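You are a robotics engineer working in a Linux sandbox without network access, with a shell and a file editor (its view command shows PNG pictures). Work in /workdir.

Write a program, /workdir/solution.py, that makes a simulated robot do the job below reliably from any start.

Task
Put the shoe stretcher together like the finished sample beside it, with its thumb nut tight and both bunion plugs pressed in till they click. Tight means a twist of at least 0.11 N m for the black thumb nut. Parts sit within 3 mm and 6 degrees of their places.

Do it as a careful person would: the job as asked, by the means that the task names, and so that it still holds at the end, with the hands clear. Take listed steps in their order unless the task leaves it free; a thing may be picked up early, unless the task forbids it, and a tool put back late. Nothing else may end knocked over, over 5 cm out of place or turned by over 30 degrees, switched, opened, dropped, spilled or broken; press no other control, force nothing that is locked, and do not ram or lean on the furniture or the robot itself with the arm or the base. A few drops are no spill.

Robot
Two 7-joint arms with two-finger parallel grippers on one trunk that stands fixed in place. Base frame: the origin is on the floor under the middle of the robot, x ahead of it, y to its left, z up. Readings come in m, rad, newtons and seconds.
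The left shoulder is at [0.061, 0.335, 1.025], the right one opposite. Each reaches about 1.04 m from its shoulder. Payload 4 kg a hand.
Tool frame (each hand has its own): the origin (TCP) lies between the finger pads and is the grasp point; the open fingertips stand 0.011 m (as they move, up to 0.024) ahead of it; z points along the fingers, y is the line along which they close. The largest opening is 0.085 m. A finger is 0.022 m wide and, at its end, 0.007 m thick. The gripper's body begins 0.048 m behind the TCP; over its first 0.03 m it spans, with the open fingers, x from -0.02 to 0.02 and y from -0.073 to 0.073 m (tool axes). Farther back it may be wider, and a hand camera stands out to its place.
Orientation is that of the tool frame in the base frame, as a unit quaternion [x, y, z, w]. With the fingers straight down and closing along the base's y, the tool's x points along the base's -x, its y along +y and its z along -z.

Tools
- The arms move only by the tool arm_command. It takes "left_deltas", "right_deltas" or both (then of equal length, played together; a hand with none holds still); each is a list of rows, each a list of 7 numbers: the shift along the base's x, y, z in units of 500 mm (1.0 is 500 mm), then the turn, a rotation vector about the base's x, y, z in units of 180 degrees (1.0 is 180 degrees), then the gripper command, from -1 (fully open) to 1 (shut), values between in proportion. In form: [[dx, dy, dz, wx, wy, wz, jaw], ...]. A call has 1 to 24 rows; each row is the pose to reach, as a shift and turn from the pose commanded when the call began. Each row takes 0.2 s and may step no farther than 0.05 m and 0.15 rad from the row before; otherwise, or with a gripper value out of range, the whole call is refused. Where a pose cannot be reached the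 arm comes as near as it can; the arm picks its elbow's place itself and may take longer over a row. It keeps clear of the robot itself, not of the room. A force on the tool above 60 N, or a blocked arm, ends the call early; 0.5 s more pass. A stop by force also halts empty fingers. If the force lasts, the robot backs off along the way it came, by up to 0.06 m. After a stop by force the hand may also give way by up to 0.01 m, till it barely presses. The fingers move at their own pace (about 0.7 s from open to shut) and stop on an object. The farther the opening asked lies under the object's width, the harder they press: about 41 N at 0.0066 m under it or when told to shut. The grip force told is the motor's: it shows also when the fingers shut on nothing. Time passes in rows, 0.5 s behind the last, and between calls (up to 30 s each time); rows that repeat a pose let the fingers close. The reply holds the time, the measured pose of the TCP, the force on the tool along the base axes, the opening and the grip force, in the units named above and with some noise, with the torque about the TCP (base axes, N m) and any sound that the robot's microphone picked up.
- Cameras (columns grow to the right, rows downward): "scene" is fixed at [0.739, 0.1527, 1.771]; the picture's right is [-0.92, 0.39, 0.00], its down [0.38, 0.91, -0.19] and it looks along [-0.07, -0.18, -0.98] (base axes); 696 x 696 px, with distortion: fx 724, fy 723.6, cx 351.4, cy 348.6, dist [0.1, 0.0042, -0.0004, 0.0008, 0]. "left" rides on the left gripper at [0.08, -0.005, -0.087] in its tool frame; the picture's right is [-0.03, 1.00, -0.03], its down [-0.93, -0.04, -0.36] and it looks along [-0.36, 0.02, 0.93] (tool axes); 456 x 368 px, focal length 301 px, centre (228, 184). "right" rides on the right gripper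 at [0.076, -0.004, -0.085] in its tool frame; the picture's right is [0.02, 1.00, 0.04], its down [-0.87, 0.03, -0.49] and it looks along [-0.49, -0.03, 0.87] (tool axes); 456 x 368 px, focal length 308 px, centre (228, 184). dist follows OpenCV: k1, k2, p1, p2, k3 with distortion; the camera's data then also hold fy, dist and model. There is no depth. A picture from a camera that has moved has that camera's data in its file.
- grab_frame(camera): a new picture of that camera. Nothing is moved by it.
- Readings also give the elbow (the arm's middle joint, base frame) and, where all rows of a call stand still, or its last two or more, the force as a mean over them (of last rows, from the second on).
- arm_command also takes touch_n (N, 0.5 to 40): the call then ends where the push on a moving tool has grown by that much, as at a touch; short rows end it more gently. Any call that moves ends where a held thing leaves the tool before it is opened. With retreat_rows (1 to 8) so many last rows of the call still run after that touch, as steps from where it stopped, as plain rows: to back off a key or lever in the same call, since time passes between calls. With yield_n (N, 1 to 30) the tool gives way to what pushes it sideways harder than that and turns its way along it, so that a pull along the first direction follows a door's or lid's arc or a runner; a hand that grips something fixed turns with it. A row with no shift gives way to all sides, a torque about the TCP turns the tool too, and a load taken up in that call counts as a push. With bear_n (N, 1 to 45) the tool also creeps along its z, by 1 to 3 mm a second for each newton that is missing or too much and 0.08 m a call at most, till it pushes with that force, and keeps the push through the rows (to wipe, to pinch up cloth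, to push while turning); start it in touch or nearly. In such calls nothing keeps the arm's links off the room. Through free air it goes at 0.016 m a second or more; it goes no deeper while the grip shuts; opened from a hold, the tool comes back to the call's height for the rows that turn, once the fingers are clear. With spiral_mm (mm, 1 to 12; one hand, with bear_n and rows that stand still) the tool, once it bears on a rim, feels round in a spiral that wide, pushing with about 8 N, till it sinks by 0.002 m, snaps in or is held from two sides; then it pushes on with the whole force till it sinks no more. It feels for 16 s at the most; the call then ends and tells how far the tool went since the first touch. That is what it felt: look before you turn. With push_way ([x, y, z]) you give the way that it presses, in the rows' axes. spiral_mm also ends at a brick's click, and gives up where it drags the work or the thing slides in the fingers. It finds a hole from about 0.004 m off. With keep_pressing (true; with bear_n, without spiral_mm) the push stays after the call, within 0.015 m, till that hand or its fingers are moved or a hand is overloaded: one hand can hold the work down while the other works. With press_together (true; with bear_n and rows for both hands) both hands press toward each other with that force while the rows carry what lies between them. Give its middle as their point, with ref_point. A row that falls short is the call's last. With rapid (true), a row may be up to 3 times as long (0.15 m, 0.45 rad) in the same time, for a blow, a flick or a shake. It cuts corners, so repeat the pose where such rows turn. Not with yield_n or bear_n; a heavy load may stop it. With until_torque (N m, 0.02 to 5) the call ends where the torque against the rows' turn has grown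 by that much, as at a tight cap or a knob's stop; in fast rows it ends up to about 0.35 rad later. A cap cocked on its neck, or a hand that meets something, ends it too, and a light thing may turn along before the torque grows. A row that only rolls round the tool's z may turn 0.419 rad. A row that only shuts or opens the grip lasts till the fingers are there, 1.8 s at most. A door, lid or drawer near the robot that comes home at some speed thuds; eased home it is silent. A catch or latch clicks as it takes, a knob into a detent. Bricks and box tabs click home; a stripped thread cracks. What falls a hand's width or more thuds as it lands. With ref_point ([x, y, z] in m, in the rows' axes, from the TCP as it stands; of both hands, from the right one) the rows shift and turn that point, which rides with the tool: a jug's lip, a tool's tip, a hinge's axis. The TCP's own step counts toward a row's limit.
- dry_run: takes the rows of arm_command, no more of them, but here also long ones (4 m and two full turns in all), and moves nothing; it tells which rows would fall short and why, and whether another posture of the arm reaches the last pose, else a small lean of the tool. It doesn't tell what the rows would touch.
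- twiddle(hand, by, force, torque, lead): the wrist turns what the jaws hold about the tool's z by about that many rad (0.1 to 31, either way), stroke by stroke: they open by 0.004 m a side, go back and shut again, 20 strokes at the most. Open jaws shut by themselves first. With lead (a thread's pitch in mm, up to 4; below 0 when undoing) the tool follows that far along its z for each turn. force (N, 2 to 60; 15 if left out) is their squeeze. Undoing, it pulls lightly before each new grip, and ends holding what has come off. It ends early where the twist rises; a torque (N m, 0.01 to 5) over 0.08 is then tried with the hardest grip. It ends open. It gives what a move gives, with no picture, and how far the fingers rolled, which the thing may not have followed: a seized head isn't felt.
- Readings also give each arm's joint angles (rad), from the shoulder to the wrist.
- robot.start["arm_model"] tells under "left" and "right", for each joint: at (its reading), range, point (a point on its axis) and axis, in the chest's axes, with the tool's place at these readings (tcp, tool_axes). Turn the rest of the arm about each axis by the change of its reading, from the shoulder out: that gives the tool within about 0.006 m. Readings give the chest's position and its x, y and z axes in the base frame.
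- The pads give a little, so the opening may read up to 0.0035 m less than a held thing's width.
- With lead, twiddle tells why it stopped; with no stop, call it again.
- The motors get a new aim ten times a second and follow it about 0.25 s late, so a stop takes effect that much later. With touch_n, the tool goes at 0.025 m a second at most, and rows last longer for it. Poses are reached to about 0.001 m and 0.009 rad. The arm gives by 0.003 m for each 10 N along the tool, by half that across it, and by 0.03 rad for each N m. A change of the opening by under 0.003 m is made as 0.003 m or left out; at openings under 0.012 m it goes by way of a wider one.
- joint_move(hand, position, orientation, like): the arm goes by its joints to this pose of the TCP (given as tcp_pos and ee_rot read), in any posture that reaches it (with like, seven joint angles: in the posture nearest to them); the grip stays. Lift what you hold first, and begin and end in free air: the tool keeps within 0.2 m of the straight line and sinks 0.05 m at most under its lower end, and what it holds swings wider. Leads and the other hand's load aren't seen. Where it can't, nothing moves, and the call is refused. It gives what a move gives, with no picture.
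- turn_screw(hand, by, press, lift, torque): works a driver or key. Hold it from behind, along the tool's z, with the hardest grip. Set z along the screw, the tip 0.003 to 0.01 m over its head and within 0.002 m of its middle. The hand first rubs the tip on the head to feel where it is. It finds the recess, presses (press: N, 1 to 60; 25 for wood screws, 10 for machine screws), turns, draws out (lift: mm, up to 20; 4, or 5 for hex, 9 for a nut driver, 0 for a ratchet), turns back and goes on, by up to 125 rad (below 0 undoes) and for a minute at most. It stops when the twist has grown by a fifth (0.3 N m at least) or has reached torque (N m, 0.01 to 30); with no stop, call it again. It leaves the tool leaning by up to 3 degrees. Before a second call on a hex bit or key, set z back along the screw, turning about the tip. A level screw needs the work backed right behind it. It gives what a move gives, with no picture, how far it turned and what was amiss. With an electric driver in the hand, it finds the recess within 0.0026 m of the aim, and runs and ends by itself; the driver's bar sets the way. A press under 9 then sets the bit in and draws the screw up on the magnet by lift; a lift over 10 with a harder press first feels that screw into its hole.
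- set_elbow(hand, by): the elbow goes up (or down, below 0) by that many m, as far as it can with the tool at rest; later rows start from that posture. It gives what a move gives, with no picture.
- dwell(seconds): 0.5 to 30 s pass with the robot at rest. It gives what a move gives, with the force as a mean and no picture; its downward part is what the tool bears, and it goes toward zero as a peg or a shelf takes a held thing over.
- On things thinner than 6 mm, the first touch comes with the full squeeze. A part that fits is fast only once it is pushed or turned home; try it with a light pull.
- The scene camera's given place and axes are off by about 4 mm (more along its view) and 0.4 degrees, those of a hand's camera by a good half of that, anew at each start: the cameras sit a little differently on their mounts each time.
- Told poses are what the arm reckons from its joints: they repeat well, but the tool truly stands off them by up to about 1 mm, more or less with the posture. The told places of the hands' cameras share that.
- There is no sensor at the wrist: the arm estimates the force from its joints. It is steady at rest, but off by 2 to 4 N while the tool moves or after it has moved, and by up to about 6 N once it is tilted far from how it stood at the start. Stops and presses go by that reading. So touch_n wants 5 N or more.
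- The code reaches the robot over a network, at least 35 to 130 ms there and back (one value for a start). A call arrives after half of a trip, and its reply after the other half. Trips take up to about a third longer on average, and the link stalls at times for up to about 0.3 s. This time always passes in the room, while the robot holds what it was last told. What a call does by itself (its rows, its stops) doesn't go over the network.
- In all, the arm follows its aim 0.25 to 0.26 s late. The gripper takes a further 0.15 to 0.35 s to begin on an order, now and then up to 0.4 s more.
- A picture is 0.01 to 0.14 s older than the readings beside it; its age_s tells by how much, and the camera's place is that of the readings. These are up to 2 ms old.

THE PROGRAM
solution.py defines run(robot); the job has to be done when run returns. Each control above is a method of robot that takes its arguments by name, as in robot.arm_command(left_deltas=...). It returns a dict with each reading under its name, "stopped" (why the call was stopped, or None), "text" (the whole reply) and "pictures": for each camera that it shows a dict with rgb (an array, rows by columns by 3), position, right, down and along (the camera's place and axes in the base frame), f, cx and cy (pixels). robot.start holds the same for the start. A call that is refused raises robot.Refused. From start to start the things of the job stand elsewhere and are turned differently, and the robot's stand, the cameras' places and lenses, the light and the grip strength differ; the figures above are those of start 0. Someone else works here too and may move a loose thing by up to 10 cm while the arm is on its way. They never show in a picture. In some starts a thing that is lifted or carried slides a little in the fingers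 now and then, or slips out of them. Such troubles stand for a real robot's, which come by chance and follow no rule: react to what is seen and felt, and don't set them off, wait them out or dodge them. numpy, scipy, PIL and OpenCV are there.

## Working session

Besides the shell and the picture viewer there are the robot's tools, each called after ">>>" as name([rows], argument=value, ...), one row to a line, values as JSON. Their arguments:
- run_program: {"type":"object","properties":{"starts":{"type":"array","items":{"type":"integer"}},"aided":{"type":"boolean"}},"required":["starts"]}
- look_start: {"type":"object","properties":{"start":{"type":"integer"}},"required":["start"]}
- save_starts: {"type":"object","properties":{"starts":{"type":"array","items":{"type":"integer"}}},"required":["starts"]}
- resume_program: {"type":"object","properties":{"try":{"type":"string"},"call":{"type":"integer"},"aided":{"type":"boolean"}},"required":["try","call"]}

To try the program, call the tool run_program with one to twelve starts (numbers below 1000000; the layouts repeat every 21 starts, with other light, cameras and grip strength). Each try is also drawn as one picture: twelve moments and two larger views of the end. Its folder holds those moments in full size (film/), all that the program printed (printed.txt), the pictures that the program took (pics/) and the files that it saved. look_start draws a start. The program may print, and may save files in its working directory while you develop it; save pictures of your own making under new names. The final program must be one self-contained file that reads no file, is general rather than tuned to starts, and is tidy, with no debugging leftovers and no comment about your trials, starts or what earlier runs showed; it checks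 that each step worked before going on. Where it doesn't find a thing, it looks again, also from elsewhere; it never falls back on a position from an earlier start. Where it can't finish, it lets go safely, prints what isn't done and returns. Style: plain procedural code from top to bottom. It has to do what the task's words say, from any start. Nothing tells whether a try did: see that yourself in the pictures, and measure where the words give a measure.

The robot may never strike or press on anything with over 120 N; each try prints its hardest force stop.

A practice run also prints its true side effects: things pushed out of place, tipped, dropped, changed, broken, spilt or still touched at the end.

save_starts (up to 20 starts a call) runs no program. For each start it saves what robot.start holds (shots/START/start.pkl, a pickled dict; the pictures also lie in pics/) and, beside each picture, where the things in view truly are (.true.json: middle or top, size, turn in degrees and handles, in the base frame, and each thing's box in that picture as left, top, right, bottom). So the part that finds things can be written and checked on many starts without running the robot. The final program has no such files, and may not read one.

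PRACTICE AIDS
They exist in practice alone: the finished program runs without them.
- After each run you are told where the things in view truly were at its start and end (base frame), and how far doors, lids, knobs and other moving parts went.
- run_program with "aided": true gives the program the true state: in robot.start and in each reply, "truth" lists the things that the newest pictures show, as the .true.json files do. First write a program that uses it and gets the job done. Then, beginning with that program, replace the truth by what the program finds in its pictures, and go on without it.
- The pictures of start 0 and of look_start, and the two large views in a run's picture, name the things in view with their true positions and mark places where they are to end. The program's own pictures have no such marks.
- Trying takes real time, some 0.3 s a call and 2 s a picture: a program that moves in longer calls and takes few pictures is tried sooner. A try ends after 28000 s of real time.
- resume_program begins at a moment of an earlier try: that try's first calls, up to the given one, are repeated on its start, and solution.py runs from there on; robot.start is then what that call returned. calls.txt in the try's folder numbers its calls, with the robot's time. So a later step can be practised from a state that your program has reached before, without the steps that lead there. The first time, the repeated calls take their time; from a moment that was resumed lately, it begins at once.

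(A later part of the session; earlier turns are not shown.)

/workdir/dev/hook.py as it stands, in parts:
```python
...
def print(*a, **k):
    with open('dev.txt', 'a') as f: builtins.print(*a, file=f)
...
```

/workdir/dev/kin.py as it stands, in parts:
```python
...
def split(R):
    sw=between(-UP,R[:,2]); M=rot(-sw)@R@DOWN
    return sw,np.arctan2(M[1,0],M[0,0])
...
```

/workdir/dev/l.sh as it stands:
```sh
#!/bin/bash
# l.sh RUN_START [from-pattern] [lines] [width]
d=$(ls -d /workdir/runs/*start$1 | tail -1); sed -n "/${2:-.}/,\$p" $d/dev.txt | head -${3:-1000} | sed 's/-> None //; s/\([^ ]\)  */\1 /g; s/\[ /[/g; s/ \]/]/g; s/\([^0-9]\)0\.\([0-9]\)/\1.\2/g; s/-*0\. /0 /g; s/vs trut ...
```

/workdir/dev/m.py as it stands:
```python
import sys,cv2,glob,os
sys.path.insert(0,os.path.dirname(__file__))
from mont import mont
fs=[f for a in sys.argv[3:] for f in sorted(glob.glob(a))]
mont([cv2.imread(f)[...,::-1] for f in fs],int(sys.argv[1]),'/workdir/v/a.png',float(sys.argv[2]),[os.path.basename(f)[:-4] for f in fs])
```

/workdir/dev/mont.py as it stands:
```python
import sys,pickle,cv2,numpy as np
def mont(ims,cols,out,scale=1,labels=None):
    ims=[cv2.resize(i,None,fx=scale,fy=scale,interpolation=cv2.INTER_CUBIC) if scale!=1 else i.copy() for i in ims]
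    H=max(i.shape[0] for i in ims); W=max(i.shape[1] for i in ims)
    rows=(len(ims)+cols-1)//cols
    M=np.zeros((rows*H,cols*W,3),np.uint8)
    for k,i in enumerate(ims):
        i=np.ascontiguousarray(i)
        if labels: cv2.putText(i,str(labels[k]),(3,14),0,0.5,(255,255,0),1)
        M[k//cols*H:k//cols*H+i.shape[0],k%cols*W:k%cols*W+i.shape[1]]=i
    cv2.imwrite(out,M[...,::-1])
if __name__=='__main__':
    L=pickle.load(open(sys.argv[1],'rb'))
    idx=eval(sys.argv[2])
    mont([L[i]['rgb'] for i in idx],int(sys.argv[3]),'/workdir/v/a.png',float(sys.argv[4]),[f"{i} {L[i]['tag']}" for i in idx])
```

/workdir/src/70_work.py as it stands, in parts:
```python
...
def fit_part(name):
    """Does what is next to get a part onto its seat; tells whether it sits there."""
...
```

```bash
cd /workdir && cat src/10_base.py src/20_shapes.py src/40_arm.py
```

```text
"""Puts a shoe stretcher together: toe blocks, heel, bridge plate, thumb nut and two bunion plugs."""
import functools
import itertools

import cv2
import numpy as np
from numpy.linalg import inv, norm
from scipy.interpolate import PchipInterpolator
from scipy.ndimage import maximum_filter1d
from scipy.spatial import ConvexHull
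from scipy.spatial.transform import Rotation

MM = 0.001
PI = np.pi
UP = np.array([0.0, 0.0, 1.0])
DOWN = np.diag([-1.0, 1.0, -1.0, 1.0])      # fingers straight down, camera toward the robot
SIDE = {'left': 1, 'right': -1}
UPPER_ARM, FOREARM, WRIST_TO_TCP = 0.4208, 0.3143, 0.3095
FULL_OPENING = 0.085
TIGHT = 0.11    # N m

STATE = {}      # the robot, its last readings, the cameras' mounts, the parts' size and what is built
SHAPE = {}      # name -> the convex pieces and hole rims of that thing, in its own frame
PLACE = {}      # name -> the pose of that thing in the base frame, as last seen
HELD = {}       # hand -> the name of the part in it and that part's pose in the tool frame


class Trouble(Exception):
    """A step did not work."""


# ---------------------------------------------------------------- poses (4 x 4 matrices)

def unit(v):
    return np.asarray(v, float) / (norm(v, axis=-1, keepdims=True) + 1e-12)


def wrap(angle):
    return (angle + PI) % (2 * PI) - PI


def shift(x=0.0, y=0.0, z=0.0):
    T = np.eye(4)
    T[:3, 3] = x, y, z
    return T


def turn(x=0.0, y=0.0, z=0.0):
    T = np.eye(4)
    T[:3, :3] = cv2.Rodrigues(np.array([x, y, z], float))[0]
    return T


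def at(T, point):
    """The pose T, moved to that point."""
    return shift(*(point - T[:3, 3])) @ T


def put(T, points):
    return np.asarray(points) @ T[:3, :3].T + T[:3, 3]


def rotvec(T):
    return Rotation.from_matrix(T[:3, :3]).as_rotvec()


def between(a, b):
    """The shortest turn from direction a to direction b, as a rotation vector."""
    c = np.array([a[1] * b[2] - a[2] * b[1], a[2] * b[0] - a[0] * b[2], a[0] * b[1] - a[1] * b[0]])
    return unit(c) * np.arctan2(norm(c), np.dot(a, b))


def heading(T):
    return np.arctan2(T[1, 0], T[0, 0])


def apart(A, B):
    return norm(A[:3, 3] - B[:3, 3])


def tilt(T):
    return np.arccos(np.clip(T[2, 2], -1, 1))


# ---------------------------------------------------------------- shapes (drawn in mm)
# A part stands on z = 0 and its x points toward the stretcher's toe.
# A plug's origin lies under its head, and its z runs from the stem to the dome.

TOE_STATIONS = np.array([0, .12, .25, .36, .5, .62, .74, .84, .91, .96, .985, 1])
TOE_WIDTHS = [28.6, 32.3, 35.1, 36.5, 37.3, 36.9, 34.4, 29.8, 23.9, 16.9, 10.7, 6.1]
TOES = {'long toe block': (1, 139.2), 'short toe block': (-1, 129.8)}   # side of the spindle, length
PLUGS = ('first plug', 'second plug')
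SPINDLE, HEEL, BRIDGE, NUT = 'spindle', 'heel block', 'bridge plate', 'thumb nut'
BLOCKS = (*TOES, HEEL)
BOARD, HOLDER, SAMPLE, LABEL = 'board', 'holder', 'sample', 'label'
SEAT = {'long toe block': (55.6, 14.4, 2.8), 'short toe block': (55.6, -14.4, 2.8),
        HEEL: (-123.7, 0, 0), BRIDGE: (0, 0, 42.8), NUT: (0, 0, 51.3),
        PLUGS[0]: (57.5, 22.05, 30.2), PLUGS[1]: (57.5, -22.05, 30.2)}     # from the foot of the stud
KNOB = (-205.5, 0, 19.5)
# How high over its seat a part meets its pins, stud or hole, under what height it is on them, and where it is let go.
MEETS = {**dict.fromkeys(TOES, 18.5), HEEL: 30, BRIDGE: 21, NUT: 12.5, **dict.fromkeys(PLUGS, 8)}
ENGAGED = {**dict.fromkeys(TOES, 15.5), HEEL: 5, BRIDGE: 5, NUT: 9, **dict.fromkeys(PLUGS, 9.5)}
LET_GO = {**dict.fromkeys(TOES, 14.5), HEEL: 3, BRIDGE: 3, NUT: 8, **dict.fromkeys(PLUGS, 6)}


def solid(rings, size):
    """A convex piece, lofted over rings of points; each edge knows the planes of its two faces."""
    g = np.asarray(rings, float) * size * MM
    count, n = g.shape[:2]
    v, ahead = g.reshape(-1, 3), np.roll(g, -1, 1)
    caps = np.cross(g, ahead).sum(1)
    faces = np.concatenate([np.tile(-caps[0], (1, n, 1)), np.cross(ahead[1:] - g[:-1], g[1:] - ahead[:-1]),
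                            np.tile(caps[-1], (1, n, 1))])
    faces *= np.sign(caps[-1] @ (g[-1] - g[0]).mean(0)) / (norm(faces, axis=2, keepdims=True) + 1e-18)
    index = np.arange(count * n).reshape(count, n)
    a = np.r_[index.ravel(), index[:-1].ravel()]
    b = np.r_[np.roll(index, -1, 1).ravel(), index[1:].ravel()]
    normals = np.stack([np.concatenate([faces[:-1], faces[1:-1]]),
                        np.concatenate([faces[1:], np.roll(faces[1:-1], 1, 1)])]).reshape(2, -1, 3)
    return dict(v=v, a=v[a], b=v[b], normals=normals, sharp=np.sum(normals[0] * normals[1], 1) < 0.5,
                planes=np.unique(ConvexHull(v).equations.round(6), axis=0))


def circle(radius, n):
    angle = np.arange(n) * 2 * PI / n
    return radius * np.c_[np.cos(angle), np.sin(angle)]


def rim(points, size):
    """The edge of a hole, counter-clockwise as seen from outside."""
    v = np.asarray(points, float) * size * MM
    return dict(v=v, a=v, b=np.roll(v, -1, 0), facing=unit(np.cross(v, np.roll(v, -1, 0)).sum(0)))


def hole(x, y, z, radius, slope=0.0):
    c = circle(radius, 16)
    return np.c_[c + [x, y], z + slope * c[:, 0]]


def prism(outline, low, high):
    return np.array([[(x, y, z) for x, y in outline] for z in (low, high)])


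def lathe(profile, n=24):
    return np.array([np.c_[circle(radius, n), np.full(n, z)] for radius, z in profile])


def rounded(half_x, half_y, radius):
    corners = [(1, 1), (-1, 1), (-1, -1), (1, -1)]
    return [(sx * (half_x - radius) + radius * np.cos(a), sy * (half_y - radius) + radius * np.sin(a))
            for k, (sx, sy) in enumerate(corners) for a in (k + np.linspace(0, 1, 5)) * PI / 2]


def moved(shape, T):
    """The same shape, given in another frame."""
    pieces = []
    for piece in shape:
        piece = dict(piece, **{key: put(T, piece[key]) for key in 'vab'})
        if 'planes' in piece:
            piece.update(normals=piece['normals'] @ T[:3, :3].T, planes=piece['planes'] @ inv(T))
        else:
            piece.update(facing=T[:3, :3] @ piece['facing'])
        pieces.append(piece)
    return pieces


def corners(name):
    return np.vstack([piece['v'] for piece in SHAPE[name]])


def middle(name, T):
    return put(T, (corners(name).min(0) + corners(name).max(0)) / 2)


def shapes_of(names):
    """The shapes of those things where they lie."""
    return [piece for name in names for piece in moved(SHAPE[name], PLACE[name])]


def toe_top(x):
    return min(40.0, 40.0 - 0.311 * (x + 39.8))


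def toe_shape(side, length, size):
    """A toe block; its origin lies midway between its two pin holes."""
    stations = -74.4 + TOE_STATIONS * length
    stations[2] = -39.8
    xs = np.sort(np.r_[stations, (stations[1:] + stations[:-1]) / 2])
    arc = np.linspace(0, PI / 2, 9)
    rings = []
    for x, width in zip(xs, PchipInterpolator(stations, TOE_WIDTHS)(xs)):
        across = np.r_[0, 0.88, 0.965, np.abs(np.cos(arc)) ** 0.455]
        up = np.r_[0, 0, 0.048, 0.12 + 0.88 * np.sin(arc) ** 0.455]
        rings.append(np.c_[np.full(12, x), side * (width * across - 8.63), toe_top(x) * up])
    holes = [hole(x, 0, toe_top(x), 3.07, -0.311) for x in (-28.6, 28.6)] + [hole(1.9, side * 7.65, 27.35, 2.45)]
    return [solid(rings, size)] + [rim(points, size) for points in holes]


def spindle_shape(size):
    """The spindle; its origin lies under the stud."""
    edge = [(-21, 25.5), (28.9, 33.25), (68.8, 31.3), (95.4, 18.9)]
    pieces = [prism(edge + [(x, -y) for x, y in edge[::-1]], 0, 2.7),
              prism([(-21, 4.65), (21.1, 4.65), (21.1, -4.65), (-21, -4.65)], 2.7, 31.3),
              lathe([(2.9, 31.3), (2.9, 62.5), (1.9, 63.5)], 12)]
    pieces += [lathe([(2.5, 2.7), (2.5, 18), (1.3, 21)], 12) + [x, y, 0] for x in (27, 84.2) for y in (14.4, -14.4)]
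    turned = [[(3.7, -189.2), (3.7, -21)], [(10.2, -98.8), (10.2, -94.2)], [(10.2, -153.2), (10.2, -148.6)],
              [(7.3, -221.8), (17.6, -215.3), (19.1, -205.5), (17.6, -195.7), (9.6, -189.2)]]
    pieces += [lathe(profile)[..., [2, 0, 1]] + [0, 0, 19.5] for profile in turned]
    return [solid(rings, size) for rings in pieces]


def seat(name):
    """The place of a part on the spindle."""
    return shift(*np.multiply(SEAT[name], STATE['size'] * MM))


def over_seat(name):
    return (name in SEAT and {name, SPINDLE} <= set(PLACE)
            and norm((PLACE[name] - PLACE[SPINDLE] @ seat(name))[:2, 3]) < 6 * MM)


def make_shapes(size):
    STATE['size'] = size
    for name, (side, length) in TOES.items():
        SHAPE[name] = toe_shape(side, length, size)
    SHAPE[SPINDLE] = spindle_shape(size)
    back = [(3 - 26.8 * np.cos(a), 25.75 * np.sin(a)) for a in np.linspace(-PI / 2, PI / 2, 21)]
    slot = prism([(23.8, 5.2), (23.8, -5.2), (-23.3, -5.2), (-23.3, 5.2)], 0, 23.9).reshape(-1, 3)
    SHAPE[HEEL] = [solid(prism([(23.8, -24.8)] + back + [(23.8, 24.8)], 0, 49.6), size)]
    SHAPE[HEEL] += [rim(slot[face], size) for face in ([0, 4, 5, 1], [2, 6, 7, 3], [0, 1, 2, 3])]
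    for name, rings in ((BRIDGE, prism(rounded(12.2, 22, 5.9), 0, 8.4)), (NUT, lathe([(12, 0), (12, 13)]))):
        SHAPE[name] = [solid(rings, size), rim(hole(0, 0, rings[1, 0, 2], 3.3), size), rim(hole(0, 0, 0, 3.3)[::-1], size)]
    for name in PLUGS:
        SHAPE[name] = [solid(lathe([(7.75, 0), (7.75, 8.45), (6.5, 11.1), (3.9, 12.9), (0.8, 13.7)]), size),
                       solid(lathe([(1.4, -7.7), (2.45, -6.5), (2.45, 0)], 12), size)]
    SHAPE[BOARD] = [solid(prism(rounded(371.5, 167, 8), -11.5, 0), size)]
    SHAPE[HOLDER] = [solid(prism(rounded(39, 12.5, 2), 0, 10), size)] + [rim(hole(x, 0, 10, 2.7), size) for x in (-26, 26)]
    SHAPE[LABEL] = [solid(prism(rounded(62.5, 16.5, 0.5), 0, 0.6), size)]
    SHAPE[SAMPLE] = SHAPE[SPINDLE] + [piece for name in SEAT for piece in moved(SHAPE[name], seat(name))]


def set_built(names):
    """From here on these parts count as pieces of the spindle."""
    STATE['built'] = names
    SHAPE[SPINDLE] = spindle_shape(STATE['size']) + [piece for name in names for piece in moved(SHAPE[name], seat(name))]
    for name in names:
        PLACE.pop(name, None)


def tip_lead(width):
    """How far the fingertips stand ahead of the TCP at that opening."""
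    return (np.sqrt(57.15 ** 2 - (width / MM / 2 - 5.2) ** 2) - 32.55) * MM


def finger_shape(width):
    """The pads and the plates behind them, in the tool frame."""
    tip, half = tip_lead(width) / MM, width / MM / 2
    outline = [(x, z + tip - 10) for x, z in rounded(10.89, 10, 4.87)[:10]] + [(-10.89, tip - 37.2), (10.89, tip - 37.2)]
    return [solid(prism(outline, side * (half + near), side * (half + far))[..., [0, 2, 1]], 1)
            for side in (1, -1) for near, far in ((-0.08, 1.36), (1.36, 6.53))]


def knuckle_shape(width):
    """Roughly the rest of the fingers, in the tool frame."""
    tip, half = tip_lead(width) / MM, width / MM / 2
    support = [(half + 6, tip - 6), (half + 13.5, tip - 6), (half + 13.5, tip - 37), (half + 6, tip - 37)]
    links = [(half, tip - 37), (half + 14, tip - 37), (half + 31, tip - 44), (half / 3 + 61, -72), (half / 3 + 55, -90), (5, -90)]
    return [solid(prism(np.multiply(outline, [side, 1]), -thick, thick)[..., [2, 0, 1]], 1)
            for side in (1, -1) for outline, thick in ((support, 7.5), (links, 17))]


# ---------------------------------------------------------------- the arms

def call(control, **arguments):
    """Runs one of the robot's controls and keeps its readings."""
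    robot = STATE['robot']
    try:
        reply = getattr(robot, control)(**arguments)
    except robot.Refused as refusal:
        raise Trouble(f'the robot refused {control}: {refusal}')
    STATE['readings'].update(reply)
    STATE['clicked'] |= 'heard: snap' in reply['text'] or 'heard: click' in reply['text']
    for hand in list(HELD):
        if 'left the tool' in str(reply.get('stopped')) or reading(hand, 'gripper_width') < STATE['opening'][hand] + 2 * MM:
            name, hold = HELD.pop(hand)
            STATE['last seen'][name] = tool(hand) @ hold
            PLACE[name] = STATE['last seen'][name]
            if not over_seat(name):
                del PLACE[name]
            STATE['tumbled'].add(name)
            raise Trouble(f'the {name} has slipped out of the {hand} hand')
    return reply


def reading(hand, what):
    return np.array(STATE['readings'][f'{hand}_{what}'])


def tool(hand):
    T = shift(*reading(hand, 'tcp_pos'))
    T[:3, :3] = Rotation.from_quat(reading(hand, 'ee_rot')).as_matrix()
    return T


def shoulder(hand):
    return np.array([0.06, 0.33 * SIDE[hand], 1.025])


def posture(hand, T):
    """The arm's stretch and its wrist's bend and roll at tool poses, with the elbow up and outward."""
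    x, y, z, tcp = (T[..., :3, k] for k in range(4))
    wrist = tcp - WRIST_TO_TCP * z - shoulder(hand)
    stretch, way = norm(wrist, axis=-1, keepdims=True), unit(wrist)
    along = np.minimum((UPPER_ARM ** 2 - FOREARM ** 2 + stretch ** 2) / (2 * stretch), UPPER_ARM)
    outward = 0.825 * unit(UP - way * way[..., 2:]) + 0.565 * SIDE[hand] * unit(np.cross(UP, way))
    forearm = unit(wrist - along * way - np.sqrt(UPPER_ARM ** 2 - along ** 2) * outward)
    hinge = np.cross(z, forearm)
    return (stretch[..., 0], np.arctan2(norm(hinge, axis=-1), np.sum(forearm * z, -1)),
            SIDE[hand] * np.arctan2(np.sum(hinge * x, -1), np.sum(hinge * y, -1)))


def strain(hand, T, limit=1.0):
    """How near the arm is to its limits at tool poses; endless where it cannot reach them."""
    stretch, bend, roll = posture(hand, T)
    use = np.abs([(stretch - 0.53) / 0.184, (bend - 1.18) / 0.75, roll / 2.65])
    return np.where(use.max(0) < limit, np.sum(use ** 6, 0), np.inf)


def lean_and_yaw(T):
    lean = between(-UP, T[:3, 2])
    return lean, heading(turn(*-lean) @ T @ DOWN)


def play(hand, poses, **options):
    """One call of arm_command through these poses."""
    now = tool(hand)
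    jaw = float(np.clip(1 - 2 * STATE['opening'][hand] / FULL_OPENING, -1, 1))
    rows = [np.r_[(T[:3, 3] - now[:3, 3]) / 0.5, rotvec(T @ inv(now)) / PI, jaw].tolist() for T in poses]
    return call('arm_command', **{hand + '_deltas': rows}, **options)


def line_to(hand, goal, step, split=1):
    """Poses on the straight line to the goal, turning the way round that the wrist allows."""
    now = tool(hand)
    (lean, yaw), (end_lean, end_yaw) = lean_and_yaw(now), lean_and_yaw(goal)
    spin = wrap(end_yaw - yaw)
    if abs(spin) > 0.5:
        wanted = -SIDE[hand] * (posture(hand, goal)[2] - reading(hand, 'joint angles')[6])
        spin = wanted + wrap(spin - wanted)
    count = split * (int(max(apart(goal, now) / step, (abs(spin) + norm(end_lean - lean)) / 0.13)) + 1)
    return [shift(*(now[:3, 3] + t * (goal - now)[:3, 3])) @ turn(*(lean + t * (end_lean - lean)))
            @ turn(z=yaw + t * spin) @ DOWN for t in np.arange(1, count + 1) / count]


def follow(hand, poses):
    """Moves through free air; raises Trouble where the tool does not get there."""
    for first in range(0, len(poses), 23):
        rows = poses[first:first + 23]
        reply = play(hand, rows + rows[-1:])
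        if reply['stopped']:
            raise Trouble(f'the {hand} arm was stopped: {reply["stopped"]}')
        if apart(tool(hand), rows[-1]) > 0.012 or norm(rotvec(rows[-1] @ inv(tool(hand)))) > 0.06:
            raise Trouble(f'the {hand} arm fell short')


def move(hand, goal, step=0.03):
    follow(hand, line_to(hand, goal, step))


def lower(hand, goal, force):
    """Moves slowly to the goal or to a touch; tells whether it touched."""
    rest = reading(hand, 'ft_force')[2]
    while True:
        poses = line_to(hand, goal, 4 * MM if apart(tool(hand), goal) > 0.04 else 2 * MM)
        stopped = play(hand, poses[:24], touch_n=force)['stopped']
        if stopped or len(poses) <= 24:
            return bool(stopped) or reading(hand, 'ft_force')[2] - rest > force


def settle(hand, goal):
    """Moves to a nearby pose and takes up what is left of the error."""
    for _ in range(4):
        move(hand, goal, 0.01)
        if apart(tool(hand), goal) < 0.3 * MM and norm(rotvec(goal @ inv(tool(hand)))) < 0.005:
            break


def grip(hand, opening):
    """Drives the fingers to that opening and gives the opening at which they came to rest."""
    STATE['opening'][hand] = opening
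    for _ in range(4):
        before = reading(hand, 'gripper_width')
        play(hand, [tool(hand)] * 3)
        width = float(reading(hand, 'gripper_width'))
        if abs(width - opening) < 3.5 * MM or abs(width - before) < MM:
            break
    return width


def picture_at_rest(hand):
    """A picture is a little older than the place that it tells, so the hand first has to come to rest."""
    call('dwell', seconds=0.5)
    return call('grab_frame', camera=hand)['pictures'][hand]


def calibrate(hand):
    """Finds where the hand's camera really sits, by the open fingers that it sees."""
    pictures = STATE['robot'].start['pictures'][hand], picture_at_rest(hand)
    told = inv(tool(hand)) @ told_camera(pictures[1])
    views, fingers = [make_view(picture, told) for picture in pictures], finger_shape(reading(hand, 'gripper_width'))
    starts = [shift(*point) for point in itertools.product(np.arange(-6, 7, 3) * MM, repeat=3)]
    error, share, _ = best_fit(views, fingers, starts, [3 * MM] * 3 + [0.003] * 3, (6, 4, 2, 1, 1), told)
    STATE['mount'][hand] = inv(error) @ told if share > 0.5 else told
    STATE['told mount'][hand] = told


def look(hand):
    """A new view from a hand's camera."""
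    picture = picture_at_rest(hand)
    T = told_camera(picture) @ inv(STATE['told mount'][hand])
    width = reading(hand, 'gripper_width')
    fingers = moved(finger_shape(width) + knuckle_shape(width), T)
    load = moved(SHAPE[HELD[hand][0]], T @ HELD[hand][1]) if hand in HELD else []
    return dict(make_view(picture, T @ STATE['mount'][hand]), tool=T, fingers=fingers, cover=fingers + load)
```

```bash
cd /workdir && dev/s.sh 900027 900028 900001 | cut -c1-330; python3 - <<'P'
# all plug touches in the dev traces: miss after the touch and what off_seat saw next
import glob,re
rows=[]
for f in sorted(glob.glob('/workdir/runs/0[3-9]*/dev.txt')):
    cur=None;touched=False;seq=[]
    for l in open(f):
        s=l.strip()
        if s.startswith('fit_part('): cur=s; seq=[]
        if cur and 'plug' in cur:
            if s.startswith('lower'): touched=s.startswith('lower 12')
            elif s.startswith('miss') and touched:
                seq.append([float(x) for x in re.findall(r'-?\d+\.?\d*',s)]); touched=False
            elif (s.startswith('off_seat ->') or 'put_on -> RAISED' in s) and seq:
                rows.append((f.split('/')[-2],seq,s[:40])); seq=[]
import numpy as np
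print(len(rows), sum(len(r[1])==1 for r in rows))
z=np.array([r[1][0][2] for r in rows if len(r[1])==1]); print(np.histogram(z,np.arange(0,11,0.5)))
for r in rows:
    if len(r[1])>1 or 'RAISED' in r[2]: print(r)
P
```

```text
== 900027

(long) #22 take:r put_on <<long toe block: the long toe block has slid in the fingers>> lay_down
(long) #62 take:r put_on <<long toe block: the long toe block has slipped out of the right hand>>
(long) #105 take:r put_on <<long toe block: the long toe block has slid in the fingers>> lay_down
(long) #156 take:r put_on m[0.1 0.4 2.2] OFF [-0.7 -0.7 0.4] r[-0.2 -0.2 0.2] s0.91  <<The long toe block is in its place.>>
(short) #237 take:r put_on m[-0.5 -1.6 8.7] OFF [0.3 -0.4 0.2] r[0.1 -0.4 -0.4] s0.91  <<The short toe block is in its place.>>
(heel) #305 take:l put_on <<heel block: the heel block has slipped out of the left hand>>
(heel) #351 take:l lay_down <<heel block: the heel block has slipped out of the left hand>>
(heel) #396 take:l lay_down
(heel) #442 take:l lay_down
(heel) #490 take:l lay_down
(heel) #539 take:l lay_down
(heel) #587 take:r lay_down
(heel) #631 take:l lay_down
(heel) #680 take:l lay_down
(heel) #728 take:l lay_down
(heel) #776 take:l lay_down <<heel block: the heel block has slid in the fingers>> lay_down
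(heel) #832 take:l lay_down <<Not done: heel block, bridge plate, thumb nut, tightening, first plug, second plug>> <<END calls 877 clock 1499.0 real 2113>>
== 900028

(long) #22 take:r put_on m[0.1 0.5 1.7] OFF [-0.1 -0.4 1.4] r[-0.4 -0.4 0.2] s0.86  <<The long toe block is in its place.>>
(short) #83 take:r put_on m[-0.5 -0.1 7.8] OFF [0.1 -0.1 0.2] r[0.4 -0.4 -0. ] s0.93  <<The short toe block is in its place.>>
(heel) #147 take:l put_on m[-0. 0.8 -0.5] OFF [-0.5 0.6 -1. ] r[-0. -0.1 0.7] s0.90  <<The heel block is in its place.>>
(bridge) #223 take:r put_on m[0. -0.1 0.9] OFF [-0. -0.8 -0.2] r[-0.8 0.1 0.3] s0.84  <<The bridge plate is in its place.>>
(thumb nut) #293 slide_spindle take:r
(thumb nut) #328 take:r put_on m[0.5 0.1 5.9] OFF [0.2 0. 6.1] r[-0.5 -1.7 -0.4] s0.75  <<The thumb nut is in its place.>>
tighten_nut() #407 OFF [0.2 0.1 5.9] r[0.1 -1.7 2.6] s0.72  <<The thumb nut stands a twist of 0.26 N m.>> try_twist=True OFF [0.3 0.2 -0.3] r[0.1 -1.4 -0.3] s0.80 
(first plug) #484 take:l lay_down
(first plug) #522 take:r put_on m[0.4 0.2 6.2] OFF [-0.2 0.2 5.4] r[-0.3 -1. 0. ] s0.88  press_home OFF [-0.1 0. 0. ] r[-0.2 1.3 -0.2] s0.87  <<The first plug has clicked home.>>
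(second plug) #633 take:l <<second plug: the second plug has been moved>>
(second plug) #664 take:r <<second plug: the second plug has been moved>>
(second plug) #696 take:r <<second plug: the second plug has been moved>>
(second plug) #728 take:r <<second plug: the second plug has been moved>>
(second plug) #760 take:r <<second plug: the second plug has been moved>>
(second plug) #792 take:r <<second plug: the second plug has been moved>>
(second plug) #824 take:r <<second plug: the second plug has been moved>>
(second plug) #856 <<second plug: the second plug is not where it seemed to be>>
(second plug) #877 <<second plug: the second plug is nowhere to be seen>>
(second plug) #916 <<second plug: the second plug is not where it seemed to be>>
(second plug) #996 <<second plug: the second plug is not where it seemed to be>>
(second plug) #1072 <<second plug: the second plug is not where it seemed to be>> <<Not done: second plug>> <<END calls 1149 clock 2259.8 real 3179>>
== 900001

(long) #22 take:r lay_down
(long) #56 take:r put_on m[-0.2 -0.5 1.2] OFF [-0.2 0.8 0.9] r[0.5 -0.4 0.5] s0.91  <<The long toe block is in its place.>>
(short) #124 take:r <<short toe block: the short toe block has been moved>>
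(short) #145 take:r lay_down
(short) #186 take:r put_on m[0.4 -0.4 3.8] OFF [0.4 -0.6 -0. ] r[-0.3 -0.2 -0.3] s0.88  <<The short toe block is in its place.>>
(heel) #259 take:l put_on m[1.3 0.3 -2.1] OFF [-1.3 0.7 -1. ] r[0.1 0.2 -0.2] s0.94  <<The heel block is in its place.>>
(bridge) #337 take:l put_on m[-0.1 1. -1.2] OFF [0.6 -0.7 0.1] r[-0.2 -0.1 0.5] s0.90  <<The bridge plate is in its place.>>
(thumb nut) #405 <<thumb nut: the thumb nut cannot be taken where it lies>>
(thumb nut) #421 <<thumb nut: the thumb nut cannot be taken where it lies>>
(thumb nut) #444 <<thumb nut: the thumb nut cannot be taken where it lies>>
(thumb nut) #467 <<thumb nut: the thumb nut cannot be taken where it lies>>
(thumb nut) #490 <<thumb nut: the thumb nut cannot be taken where it lies>>
(thumb nut) #513 <<thumb nut: the thumb nut cannot be taken where it lies>>
(thumb nut) #536 <<thumb nut: the thumb nut cannot be taken where it lies>>
(thumb nut) #559 <<thumb nut: the thumb nut cannot be taken where it lies>>
(thumb nut) #582 <<thumb nut: the thumb nut cannot be taken where it lies>>
(thumb nut) #605 <<thumb nut: the thumb nut cannot be taken where it lies>>
(thumb nut) #628 <<thumb nut: the thumb nut cannot be taken where it lies>>
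(thumb nut) #651 <<thumb nut: the thumb nut cannot be taken where it lies>> <<Not done: thumb nut, tightening, first plug, second plug>> <<END calls 674 clock 1183.4 real 1708>>
148 137
(array([ 1,  0,  0,  0,  1,  1,  2,  3,  7,  6, 12, 14, 23, 19, 16, 16,  9,
        6,  1,  0,  0]), array([ 0. ,  0.5,  1. ,  1.5,  2. ,  2.5,  3. ,  3.5,  4. ,  4.5,  5. ,
        5.5,  6. ,  6.5,  7. ,  7.5,  8. ,  8.5,  9. ,  9.5, 10. , 10.5]))
('030_start300011', [[2.9, 2.6, 8.4], [-0.1, 0.6, 4.0]], 'off_seat -> [-0.1  0.   2.8] r[-0.3  0.4')
('031_start300020', [[-0.6, 0.9, 6.5], [-0.3, 0.6, 6.4]], 'off_seat -> [-0.4  0.3  6.5] r[-0.9 -0.7')
('031_start300022', [[0.1, -1.0, 8.0], [0.2, -0.9, 7.7]], 'off_seat -> [-0.2  0.1  6.2] r[-1.  -0.4')
('035_start511004', [[0.0, 2.4, 9.3], [0.4, 0.2, 6.9]], 'off_seat -> [-0.3  0.1  5.2] r[ 0.9 -0.5')
('035_start511006', [[1.2, 1.9, 7.1], [0.1, 0.3, 4.4]], 'off_seat -> [-0.6  0.2  5.3] r[-0.7  0.2')
('046_start740003', [[1.0, -2.1, 8.5], [0.9, -0.0, 6.7]], 'off_seat -> [-0.1  0.   5.3] r[ 0.  -0.6')
('046_start740005', [[1.2, -1.8, 8.3], [0.3, 0.1, 6.8]], 'off_seat -> [-0.6 -0.2  5.7] r[-0.3  0.4')
('046_start740006', [[1.0, -0.3, 8.8], [0.4, 0.1, 9.0]], 'off_seat -> [-0.5 -0.   8.2] r[0.2 2.2 0')
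('046_start740008', [[1.5, 1.0, 8.2], [-0.0, -0.1, 5.8]], 'off_seat -> [-0.4  0.1  5. ] r[-0.8  1.8')
('046_start740009', [[1.0, 0.3, 7.6], [0.5, 0.2, 7.9]], 'off_seat -> [-1.1  0.1  5.4] r[-0.3 -0.5')
('046_start740010', [[0.4, -0.5, 5.9]], 'off_seat -> RAISED')
('046_start740011', [[-0.8, 2.4, 7.9], [0.2, -0.4, 7.9]], 'off_seat -> [-0.   0.1  7.5] r[-0.7  0.1')
('054_start900071', [[-1.5, 0.3, 4.4]], 'put_on -> RAISED')
```

```bash
cd /workdir && dev/l.sh 900027 "fit_part(heel block) #351" 200 250 | grep -v "note_missing\|inspect\|fit_part ->" | awk '/measure/{m=$0;next} {if(m){print m;m=""};print}' | cut -c1-215 | head -90
```

```text
fit_part(heel) #351 t=592.0
  measure(heel) -> ([745.8 34.6 755.8] r[24.6 60.3 -97.], .9203, 1) share .92 moved [0 0 -0.] r[14.3 0 -0.] o065
 plan_stopover(heel, [745.8 34.6 755.8] r[24.6 60.3 -97.], [745.8 34.6 755.8] r[24.6 60.3 -97.]) -> (left, G<[-10.2 -11.1 25.1] r[-109.3 -26.5 -110.] c8.1 o80>, [628.5 37.1 757.5] r[45.4 56.2 -126.1])
 take(left, heel, G<[-10.2 -11.1 25.1] r[-109.3 -26.5 -110.] c8.1 o80>) #370 t=621.4
  lower 8N -> False left [.2 0 -.6] dF [1.5 -.3 1.9] #390
 take share .86 moved [.4 .2 -1.4] r[-.5 -.3 .4] o066
 lay_down(left, [628.5 37.1 757.5] r[45.4 56.2 -126.1]) #393 t=687.9
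  FOLLOW left at [682.6 23.7 810.1] r[103.3 -112.7 30.8] [.65 1. 1.41] goal [620.3 26.1 797.4] r[83.3 -123.8 25.7] [.64 1.11 1.68] [-.04 1.201 -.703 .948 .093 1. 1.384]
 lay_down -> RAISED
heel: the heel block has slipped out of the left hand
clear_hands() #394 t=690.5
fit_part(heel) #396 t=695.8
  measure(heel) -> ([658.8 25. 753.2] r[74.1 -53.1 28.1], .8773, 1) share .88 moved [-1.4 1.9 .1] r[4.3 3.2 0.] o073
 plan_stopover(heel, [658.8 25. 753.2] r[74.1 -53.1 28.1], [658.8 25. 753.2] r[74.1 -53.1 28.1]) -> (left, G<[11.9 8.8 25.5] r[82.8 -41.8 -41.8] c5.4 o69>, [632.8 13.4 753.7] r[55. -71.2 2.])
 take(left, heel, G<[11.9 8.8 25.5] r[82.8 -41.8 -41.8] c5.4 o69>) #415 t=723.2
  lower 8N -> False left [.5 .4 -.3] dF [1.9 -.2 .6] #435
 take share .80 moved [-1.6 .3 -.4] r[.4 .3 0.] o074
 lay_down(left, [632.8 13.4 753.7] r[55. -71.2 2.]) #438 t=789.5
  lower 6N -> False left [-.2 -.5 1.3] dF [-1.3 -1.5 1.3] #440
fit_part(heel) #442 t=797.2
  measure(heel) -> ([633.3 11.6 752.4] r[53.6 -72.3 3.2], .9333, 1) share .93 moved [-1.1 1.6 -1.6] r[0 0 -0.] o079
 plan_stopover(heel, [633.3 11.6 752.4] r[53.6 -72.3 3.2], [633.3 11.6 752.4] r[53.6 -72.3 3.2]) -> (left, G<[12.2 8.4 25.6] r[82.4 -43.2 -43.3] c5.2 o69>, [636.3 11.9 753.7] r[51.4 -73.8 .5])
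 take(left, heel, G<[12.2 8.4 25.6] r[82.4 -43.2 -43.3] c5.2 o69>) #463 t=828.9
  lower 8N -> False left [0 -.4 .4] dF [.6 1.4 0.] #483
 take share .88 moved [-1. .4 -.3] r[.2 .2 0.] o080
 lay_down(left, [636.3 11.9 753.7] r[51.4 -73.8 .5]) #486 t=868.6
  lower 6N -> False left [-.3 -.4 1.7] dF [-1. -.1 3.4] #488
fit_part(heel) #490 t=875.8
  measure(heel) -> ([636.6 10.8 752.1] r[51.3 -73.8 0.], .9406, 1) share .94 moved [-1.4 2. .1] r[4.4 3.1 0.] o085
 plan_stopover(heel, [636.6 10.8 752.1] r[51.3 -73.8 0.], [636.6 10.8 752.1] r[51.3 -73.8 0.]) -> (left, G<[12.2 8.4 25.6] r[82.6 -43. -43.2] c5.2 o69>, [637.5 10.9 753.7] r[49. -75.3 -2.7])
 take(left, heel, G<[12.2 8.4 25.6] r[82.6 -43. -43.2] c5.2 o69>) #511 t=907.9
  lower 8N -> False left [-.5 .1 -.5] dF [1.6 2.4 .8] #531
 take share .88 moved [-.7 .6 -.2] r[.3 .2 0.] o086
 lay_down(left, [637.5 10.9 753.7] r[49. -75.3 -2.7]) #534 t=946.9
  lower 6N -> True left [.5 -.3 1.7] dF [-3.9 -2. 2.1] #536
fit_part(heel) #539 t=955.3
 forget_moved() -sample
  measure(heel) -> ([637.8 10.8 752.5] r[49.2 -75.3 -2.5], .9028, 1) share .90 moved [1.4 -2. .1] r[-4.4 -3.1 -0.] o091
 plan_stopover(heel, [637.8 10.8 752.5] r[49.2 -75.3 -2.5], [637.8 10.8 752.5] r[49.2 -75.3 -2.5]) -> (left, G<[12.2 8.4 25.6] r[82.4 -43.1 -43.2] c5.2 o69>, [638.5 10.4 753.7] r[46.9 -76.8 -5.2])
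 take(left, heel, G<[12.2 8.4 25.6] r[82.4 -43.1 -43.2] c5.2 o69>) #560 t=987.2
  lower 8N -> False left [0 .6 .3] dF [.6 -.4 2.2] #580
 take share .91 moved [-.8 .2 -.5] r[.2 .1 0.] o092
 lay_down(left, [638.5 10.4 753.7] r[46.9 -76.8 -5.2]) #583 t=1026.4
  lower 6N -> False left [-.4 -.3 1.4] dF [-1.7 .7 .7] #585
fit_part(heel) #587 t=1033.6
  measure(heel) -> ([638.5 9.5 752.7] r[46.6 -77. -5.4], .874, 1) share .87 moved [-.7 1. 2.2] r[0 0 -0.] o097
 plan_stopover(heel, [638.5 9.5 752.7] r[46.6 -77. -5.4], [638.5 9.5 752.7] r[46.6 -77. -5.4]) -> (right, G<[12.2 8.4 25.6] r[-49.2 -93.9 93.8] c5.2 o69>, [639.7 8.9 753.7] r[44.3 -78.4 -8.1])
 take(right, heel, G<[12.2 8.4 25.6] r[-49.2 -93.9 93.8] c5.2 o69>) #608 t=1064.2
  lower 8N -> False left [.4 -.1 .2] dF [-.1 -.3 -.4] #624
 take share .90 moved [-.1 -.1 .2] r[-.1 -.1 -0.] o098
 lay_down(right, [639.7 8.9 753.7] r[44.3 -78.4 -8.1]) #627 t=1093.3
  lower 6N -> False left [.3 .9 1.9] dF [-.5 -.2 4.9] #629
fit_part(heel) #631 t=1100.9
 forget_moved() -sample
  measure(heel) -> ([640.1 9.7 752.4] r[44.4 -78.4 -8.], .9112, 1) share .91 moved [.6 -.9 -2.3] r[0 0 -0.] o103
 plan_stopover(heel, [640.1 9.7 752.4] r[44.4 -78.4 -8.], [640.1 9.7 752.4] r[44.4 -78.4 -8.]) -> (left, G<[12.2 8.4 25.5] r[82.2 -43.2 -43.2] c5.2 o69>, [615.5 9.5 753.7] r[42. -79.8 -10.8])
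 take(left, heel, G<[12.2 8.4 25.5] r[82.2 -43.2 -43.2] c5.2 o69>) #653 t=1134.9
  lower 8N -> False left [.7 .3 -.5] dF [-1. .4 1.5] #673
 take share .89 moved [-1.3 .2 -.1] r[.2 .1 -0.] o104
 lay_down(left, [615.5 9.5 753.7] r[42. -79.8 -10.8]) #676 t=1174.4
  lower 6N -> False left [.3 -.1 1.1] dF [-.3 1.7 3.2] #678
fit_part(heel) #680 t=1181.5
  measure(heel) -> ([615.7 9.1 752.7] r[42.3 -79.8 -10.6], .8814, 1) share .88 moved [-1.4 2. .1] r[4.4 3.1 -0.] o109
 plan_stopover(heel, [615.7 9.1 752.7] r[42.3 -79.8 -10.6], [615.7 9.1 752.7] r[42.3 -79.8 -10.6]) -> (left, G<[12.2 8.4 25.5] r[82.1 -43.2 -43.1] c5.2 o69>, [616. 8.1 753.8] r[39.9 -81.1 -13.3])
 take(left, heel, G<[12.2 8.4 25.5] r[82.1 -43.2 -43.1] c5.2 o69>) #701 t=1212.4
  lower 8N -> False left [-.2 -.3 -.4] dF [.1 -.4 -.5] #721
 take share .85 moved [-1.6 -.1 -.2] r[.1 .1 -0.] o110
 lay_down(left, [616. 8.1 753.8] r[39.9 -81.1 -13.3]) #724 t=1251.0
  lower 6N -> False left [-.4 -.2 .3] dF [-.3 2.8 .3] #726
fit_part(heel) #728 t=1258.0
  measure(heel) -> ([615.9 6.8 752.4] r[39.8 -81.2 -13.5], .8673, 1) share .87 moved [-1.4 2. .1] r[4.4 3.1 -0.] o115
 plan_stopover(heel, [615.9 6.8 752.4] r[39.8 -81.2 -13.5], [615.9 6.8 752.4] r[39.8 -81.2 -13.5]) -> (left, G<[12.2 8.4 25.5] r[82.1 -43.2 -43.] c5.2 o69>, [616.6 6.4 753.8] r[37.3 -82.5 -16.2])
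 take(left, heel, G<[12.2 8.4 25.5] r[82.1 -43.2 -43.] c5.2 o69>) #749 t=1288.5
  lower 8N -> False left [.1 .1 -.1] dF [.3 -1.6 .9] #769
 take share .89 moved [-1.5 0 -0.] r[.1 0 -0.] o116
 lay_down(left, [616.6 6.4 753.8] r[37.3 -82.5 -16.2]) #772 t=1327.0
  lower 6N -> False left [.2 0 .4] dF [-.2 -.8 1.6] #774
fit_part(heel) #776 t=1334.0
  measure(heel) -> ([617.2 5.5 752.5] r[37.1 -82.6 -16.5], .8703, 1) share .87 moved [-2.1 -1.4 0.] r[0 0 -0.] o121
 plan_stopover(heel, [617.2 5.5 752.5] r[37.1 -82.6 -16.5], [617.2 5.5 752.5] r[37.1 -82.6 -16.5]) -> (left, G<[12.2 8.4 25.5] r[82.1 -43.2 -43.] c5.2 o69>, [617.4 4.1 753.8] r[34.7 -83.8 -19.2])
 take(left, heel, G<[12.2 8.4 25.5] r[82.1 -43.2 -43.] c5.2 o69>) #797 t=1365.0
  lower 8N -> False left [-.9 -.2 -1.] dF [1.2 -.3 2.5] #817
 take share .87 moved [-1.3 .1 .2] r[0 0 -0.] o122
 lay_down(left, [617.4 4.1 753.8] r[34.7 -83.8 -19.2]) #820 t=1404.0
  lower 6N -> True left [-.3 -.4 22.3] dF [.5 1. -6.9] #822
  check_hold(left) -> RAISED share .15 moved [-17. -9.9 .1] r[-.2 0 -5.3] o123
 lay_down -> RAISED
heel: the heel block has slid in the fingers
clear_hands() #824 t=1407.3
 plan_stopover(heel, [616. 7.7 733.3] r[40.7 -81. -20.7], [616. 7.7 733.3] r[40.7 -81. -20.7]) -> (left, G<[26.6 20.2 25.5] r[83.6 -39.4 -39.2] c.0 o0>, [620.4 15.9 753.7] r[16.1 -92. -46.6])
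```

```bash
cd /workdir && cat dev/common.py | head -80; cd runs/054_start900027; python3 ../../dev/m.py 3 0.6 o079_*.jpg o080_*.jpg $(ls pics/*scene* | grep -v json | sed -n 14p)
```

```text
import sys,json,pickle,time,glob; sys.path[:0]=['/workdir/dev']
exec(''.join(open(f).read() for f in sorted(glob.glob('/workdir/src/*.py')))+open('/workdir/dev/hook.py').read())
print=builtins.print
from mont import mont
def shot(s):
    st=pickle.load(open(f'/workdir/shots/{s}/start.pkl','rb')); T={}
    for c in ('scene','left','right'):
        for t in json.load(open(f'/workdir/shots/{s}/pics/000_{c}.true.json'))['things']: T[(t['name'],tuple(t['centre']))]=t
    return st,list(T.values())
from PIL import Image
def load_state(run, n=None):
    f = sorted(glob.glob(f'/workdir/runs/{run}/state*.pkl'))[0] if n is None else f'/workdir/runs/{run}/state{n:04d}.pkl'
    S, P, H = pickle.load(open(f, 'rb')); STATE.update({'tumbled':set(),'failed grasps':[],'bare ends':set(),'clicked':False,**S}); PLACE.clear(); HELD.clear(); HELD.update(H)
    make_shapes(S['size']); set_built(S['built']); PLACE.update(P)
def pic(run, n, width=0.085):
    f = glob.glob(f'/workdir/runs/{run}/pics/{n:03d}_*.png')[0]; hand = f[:-4].split('_')[-1]
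    p = {k: np.array(v) if isinstance(v, list) else v for k, v in json.load(open(f[:-4] + '.json')).items()}; p['rgb'] = np.array(Image.open(f).convert('RGB'))
    if hand == 'scene': return make_view(p, STATE['scene error'] @ told_camera(p))
    T = told_camera(p) @ inv(STATE['told mount'][hand]); fingers = moved(finger_shape(width) + knuckle_shape(width), T)
    return dict(make_view(p, T @ STATE['mount'][hand]), tool=T, fingers=fingers, cover=fingers)
import re
def pics_between(run, a, b):
    grabs = [int(l.split()[0]) for l in open(f'/workdir/runs/{run}/calls.txt') if 'grab_frame' in l]
    files = [int(f.split('/')[-1].split('_')[0]) for f in glob.glob(f'/workdir/runs/{run}/pics/*.png')]
    return [f for c, f in zip(grabs, sorted(n for n in files if n)) if a < c <= b]
def state_before(run, c):
    load_state(run, max(n for n in (int(f[-8:-4]) for f in glob.glob(f'/workdir/runs/{run}/state*.pkl')) if n <= c))
def mounts_from(s):
    st = pickle.load(open(f'/workdir/shots/{s}/start.pkl', 'rb')); STATE['readings'] = st
    class R: start = st
    STATE['robot'] = R; g = globals(); keep = g['call']; g['call'] = lambda c, **a: st
    for hand in SIDE: calibrate(hand)
    g['call'] = keep
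def replay(run):
    """Feeds a run's recorded pictures, in order, to the looking functions; does the survey."""
    g = globals(); start = int(run.split('start')[1])
    STATE.update({'opening': dict.fromkeys(SIDE, FULL_OPENING), 'mount': {}, 'told mount': {}, 'built': [], 'measured': set(), 'tumbled': set(), 'last seen': {}, 'not at': {}, 'failed grasps': [], 'bare ends': set(), 'clicked': False})
    mounts_from(start)
    files = sorted((int(f.split('/')[-1].split('_')[0]), f[:-4].split('_')[-1]) for f in glob.glob(f'/workdir/runs/{run}/pics/*.png'))
    Q = g['QUEUE'] = [f for f in files if f[0]][2:]
    def nxt(scene):
        n, cam = Q.pop(0); assert (cam == 'scene') == scene, (n, cam); g['LAST'] = n; return pic(run, n)
    g.update(park=lambda h: None, calibrate=lambda h: None, travel=lambda *a: None, nearer_hand=lambda p: 'right', vantage=lambda *a: None,
             scene_view=lambda: nxt(True), look=lambda h: nxt(False), views_round=lambda *a: [nxt(False) for _ in range(3)])
    size_up()
def skip_to(n):
    while QUEUE[0][0] < n: QUEUE.pop(0)
```

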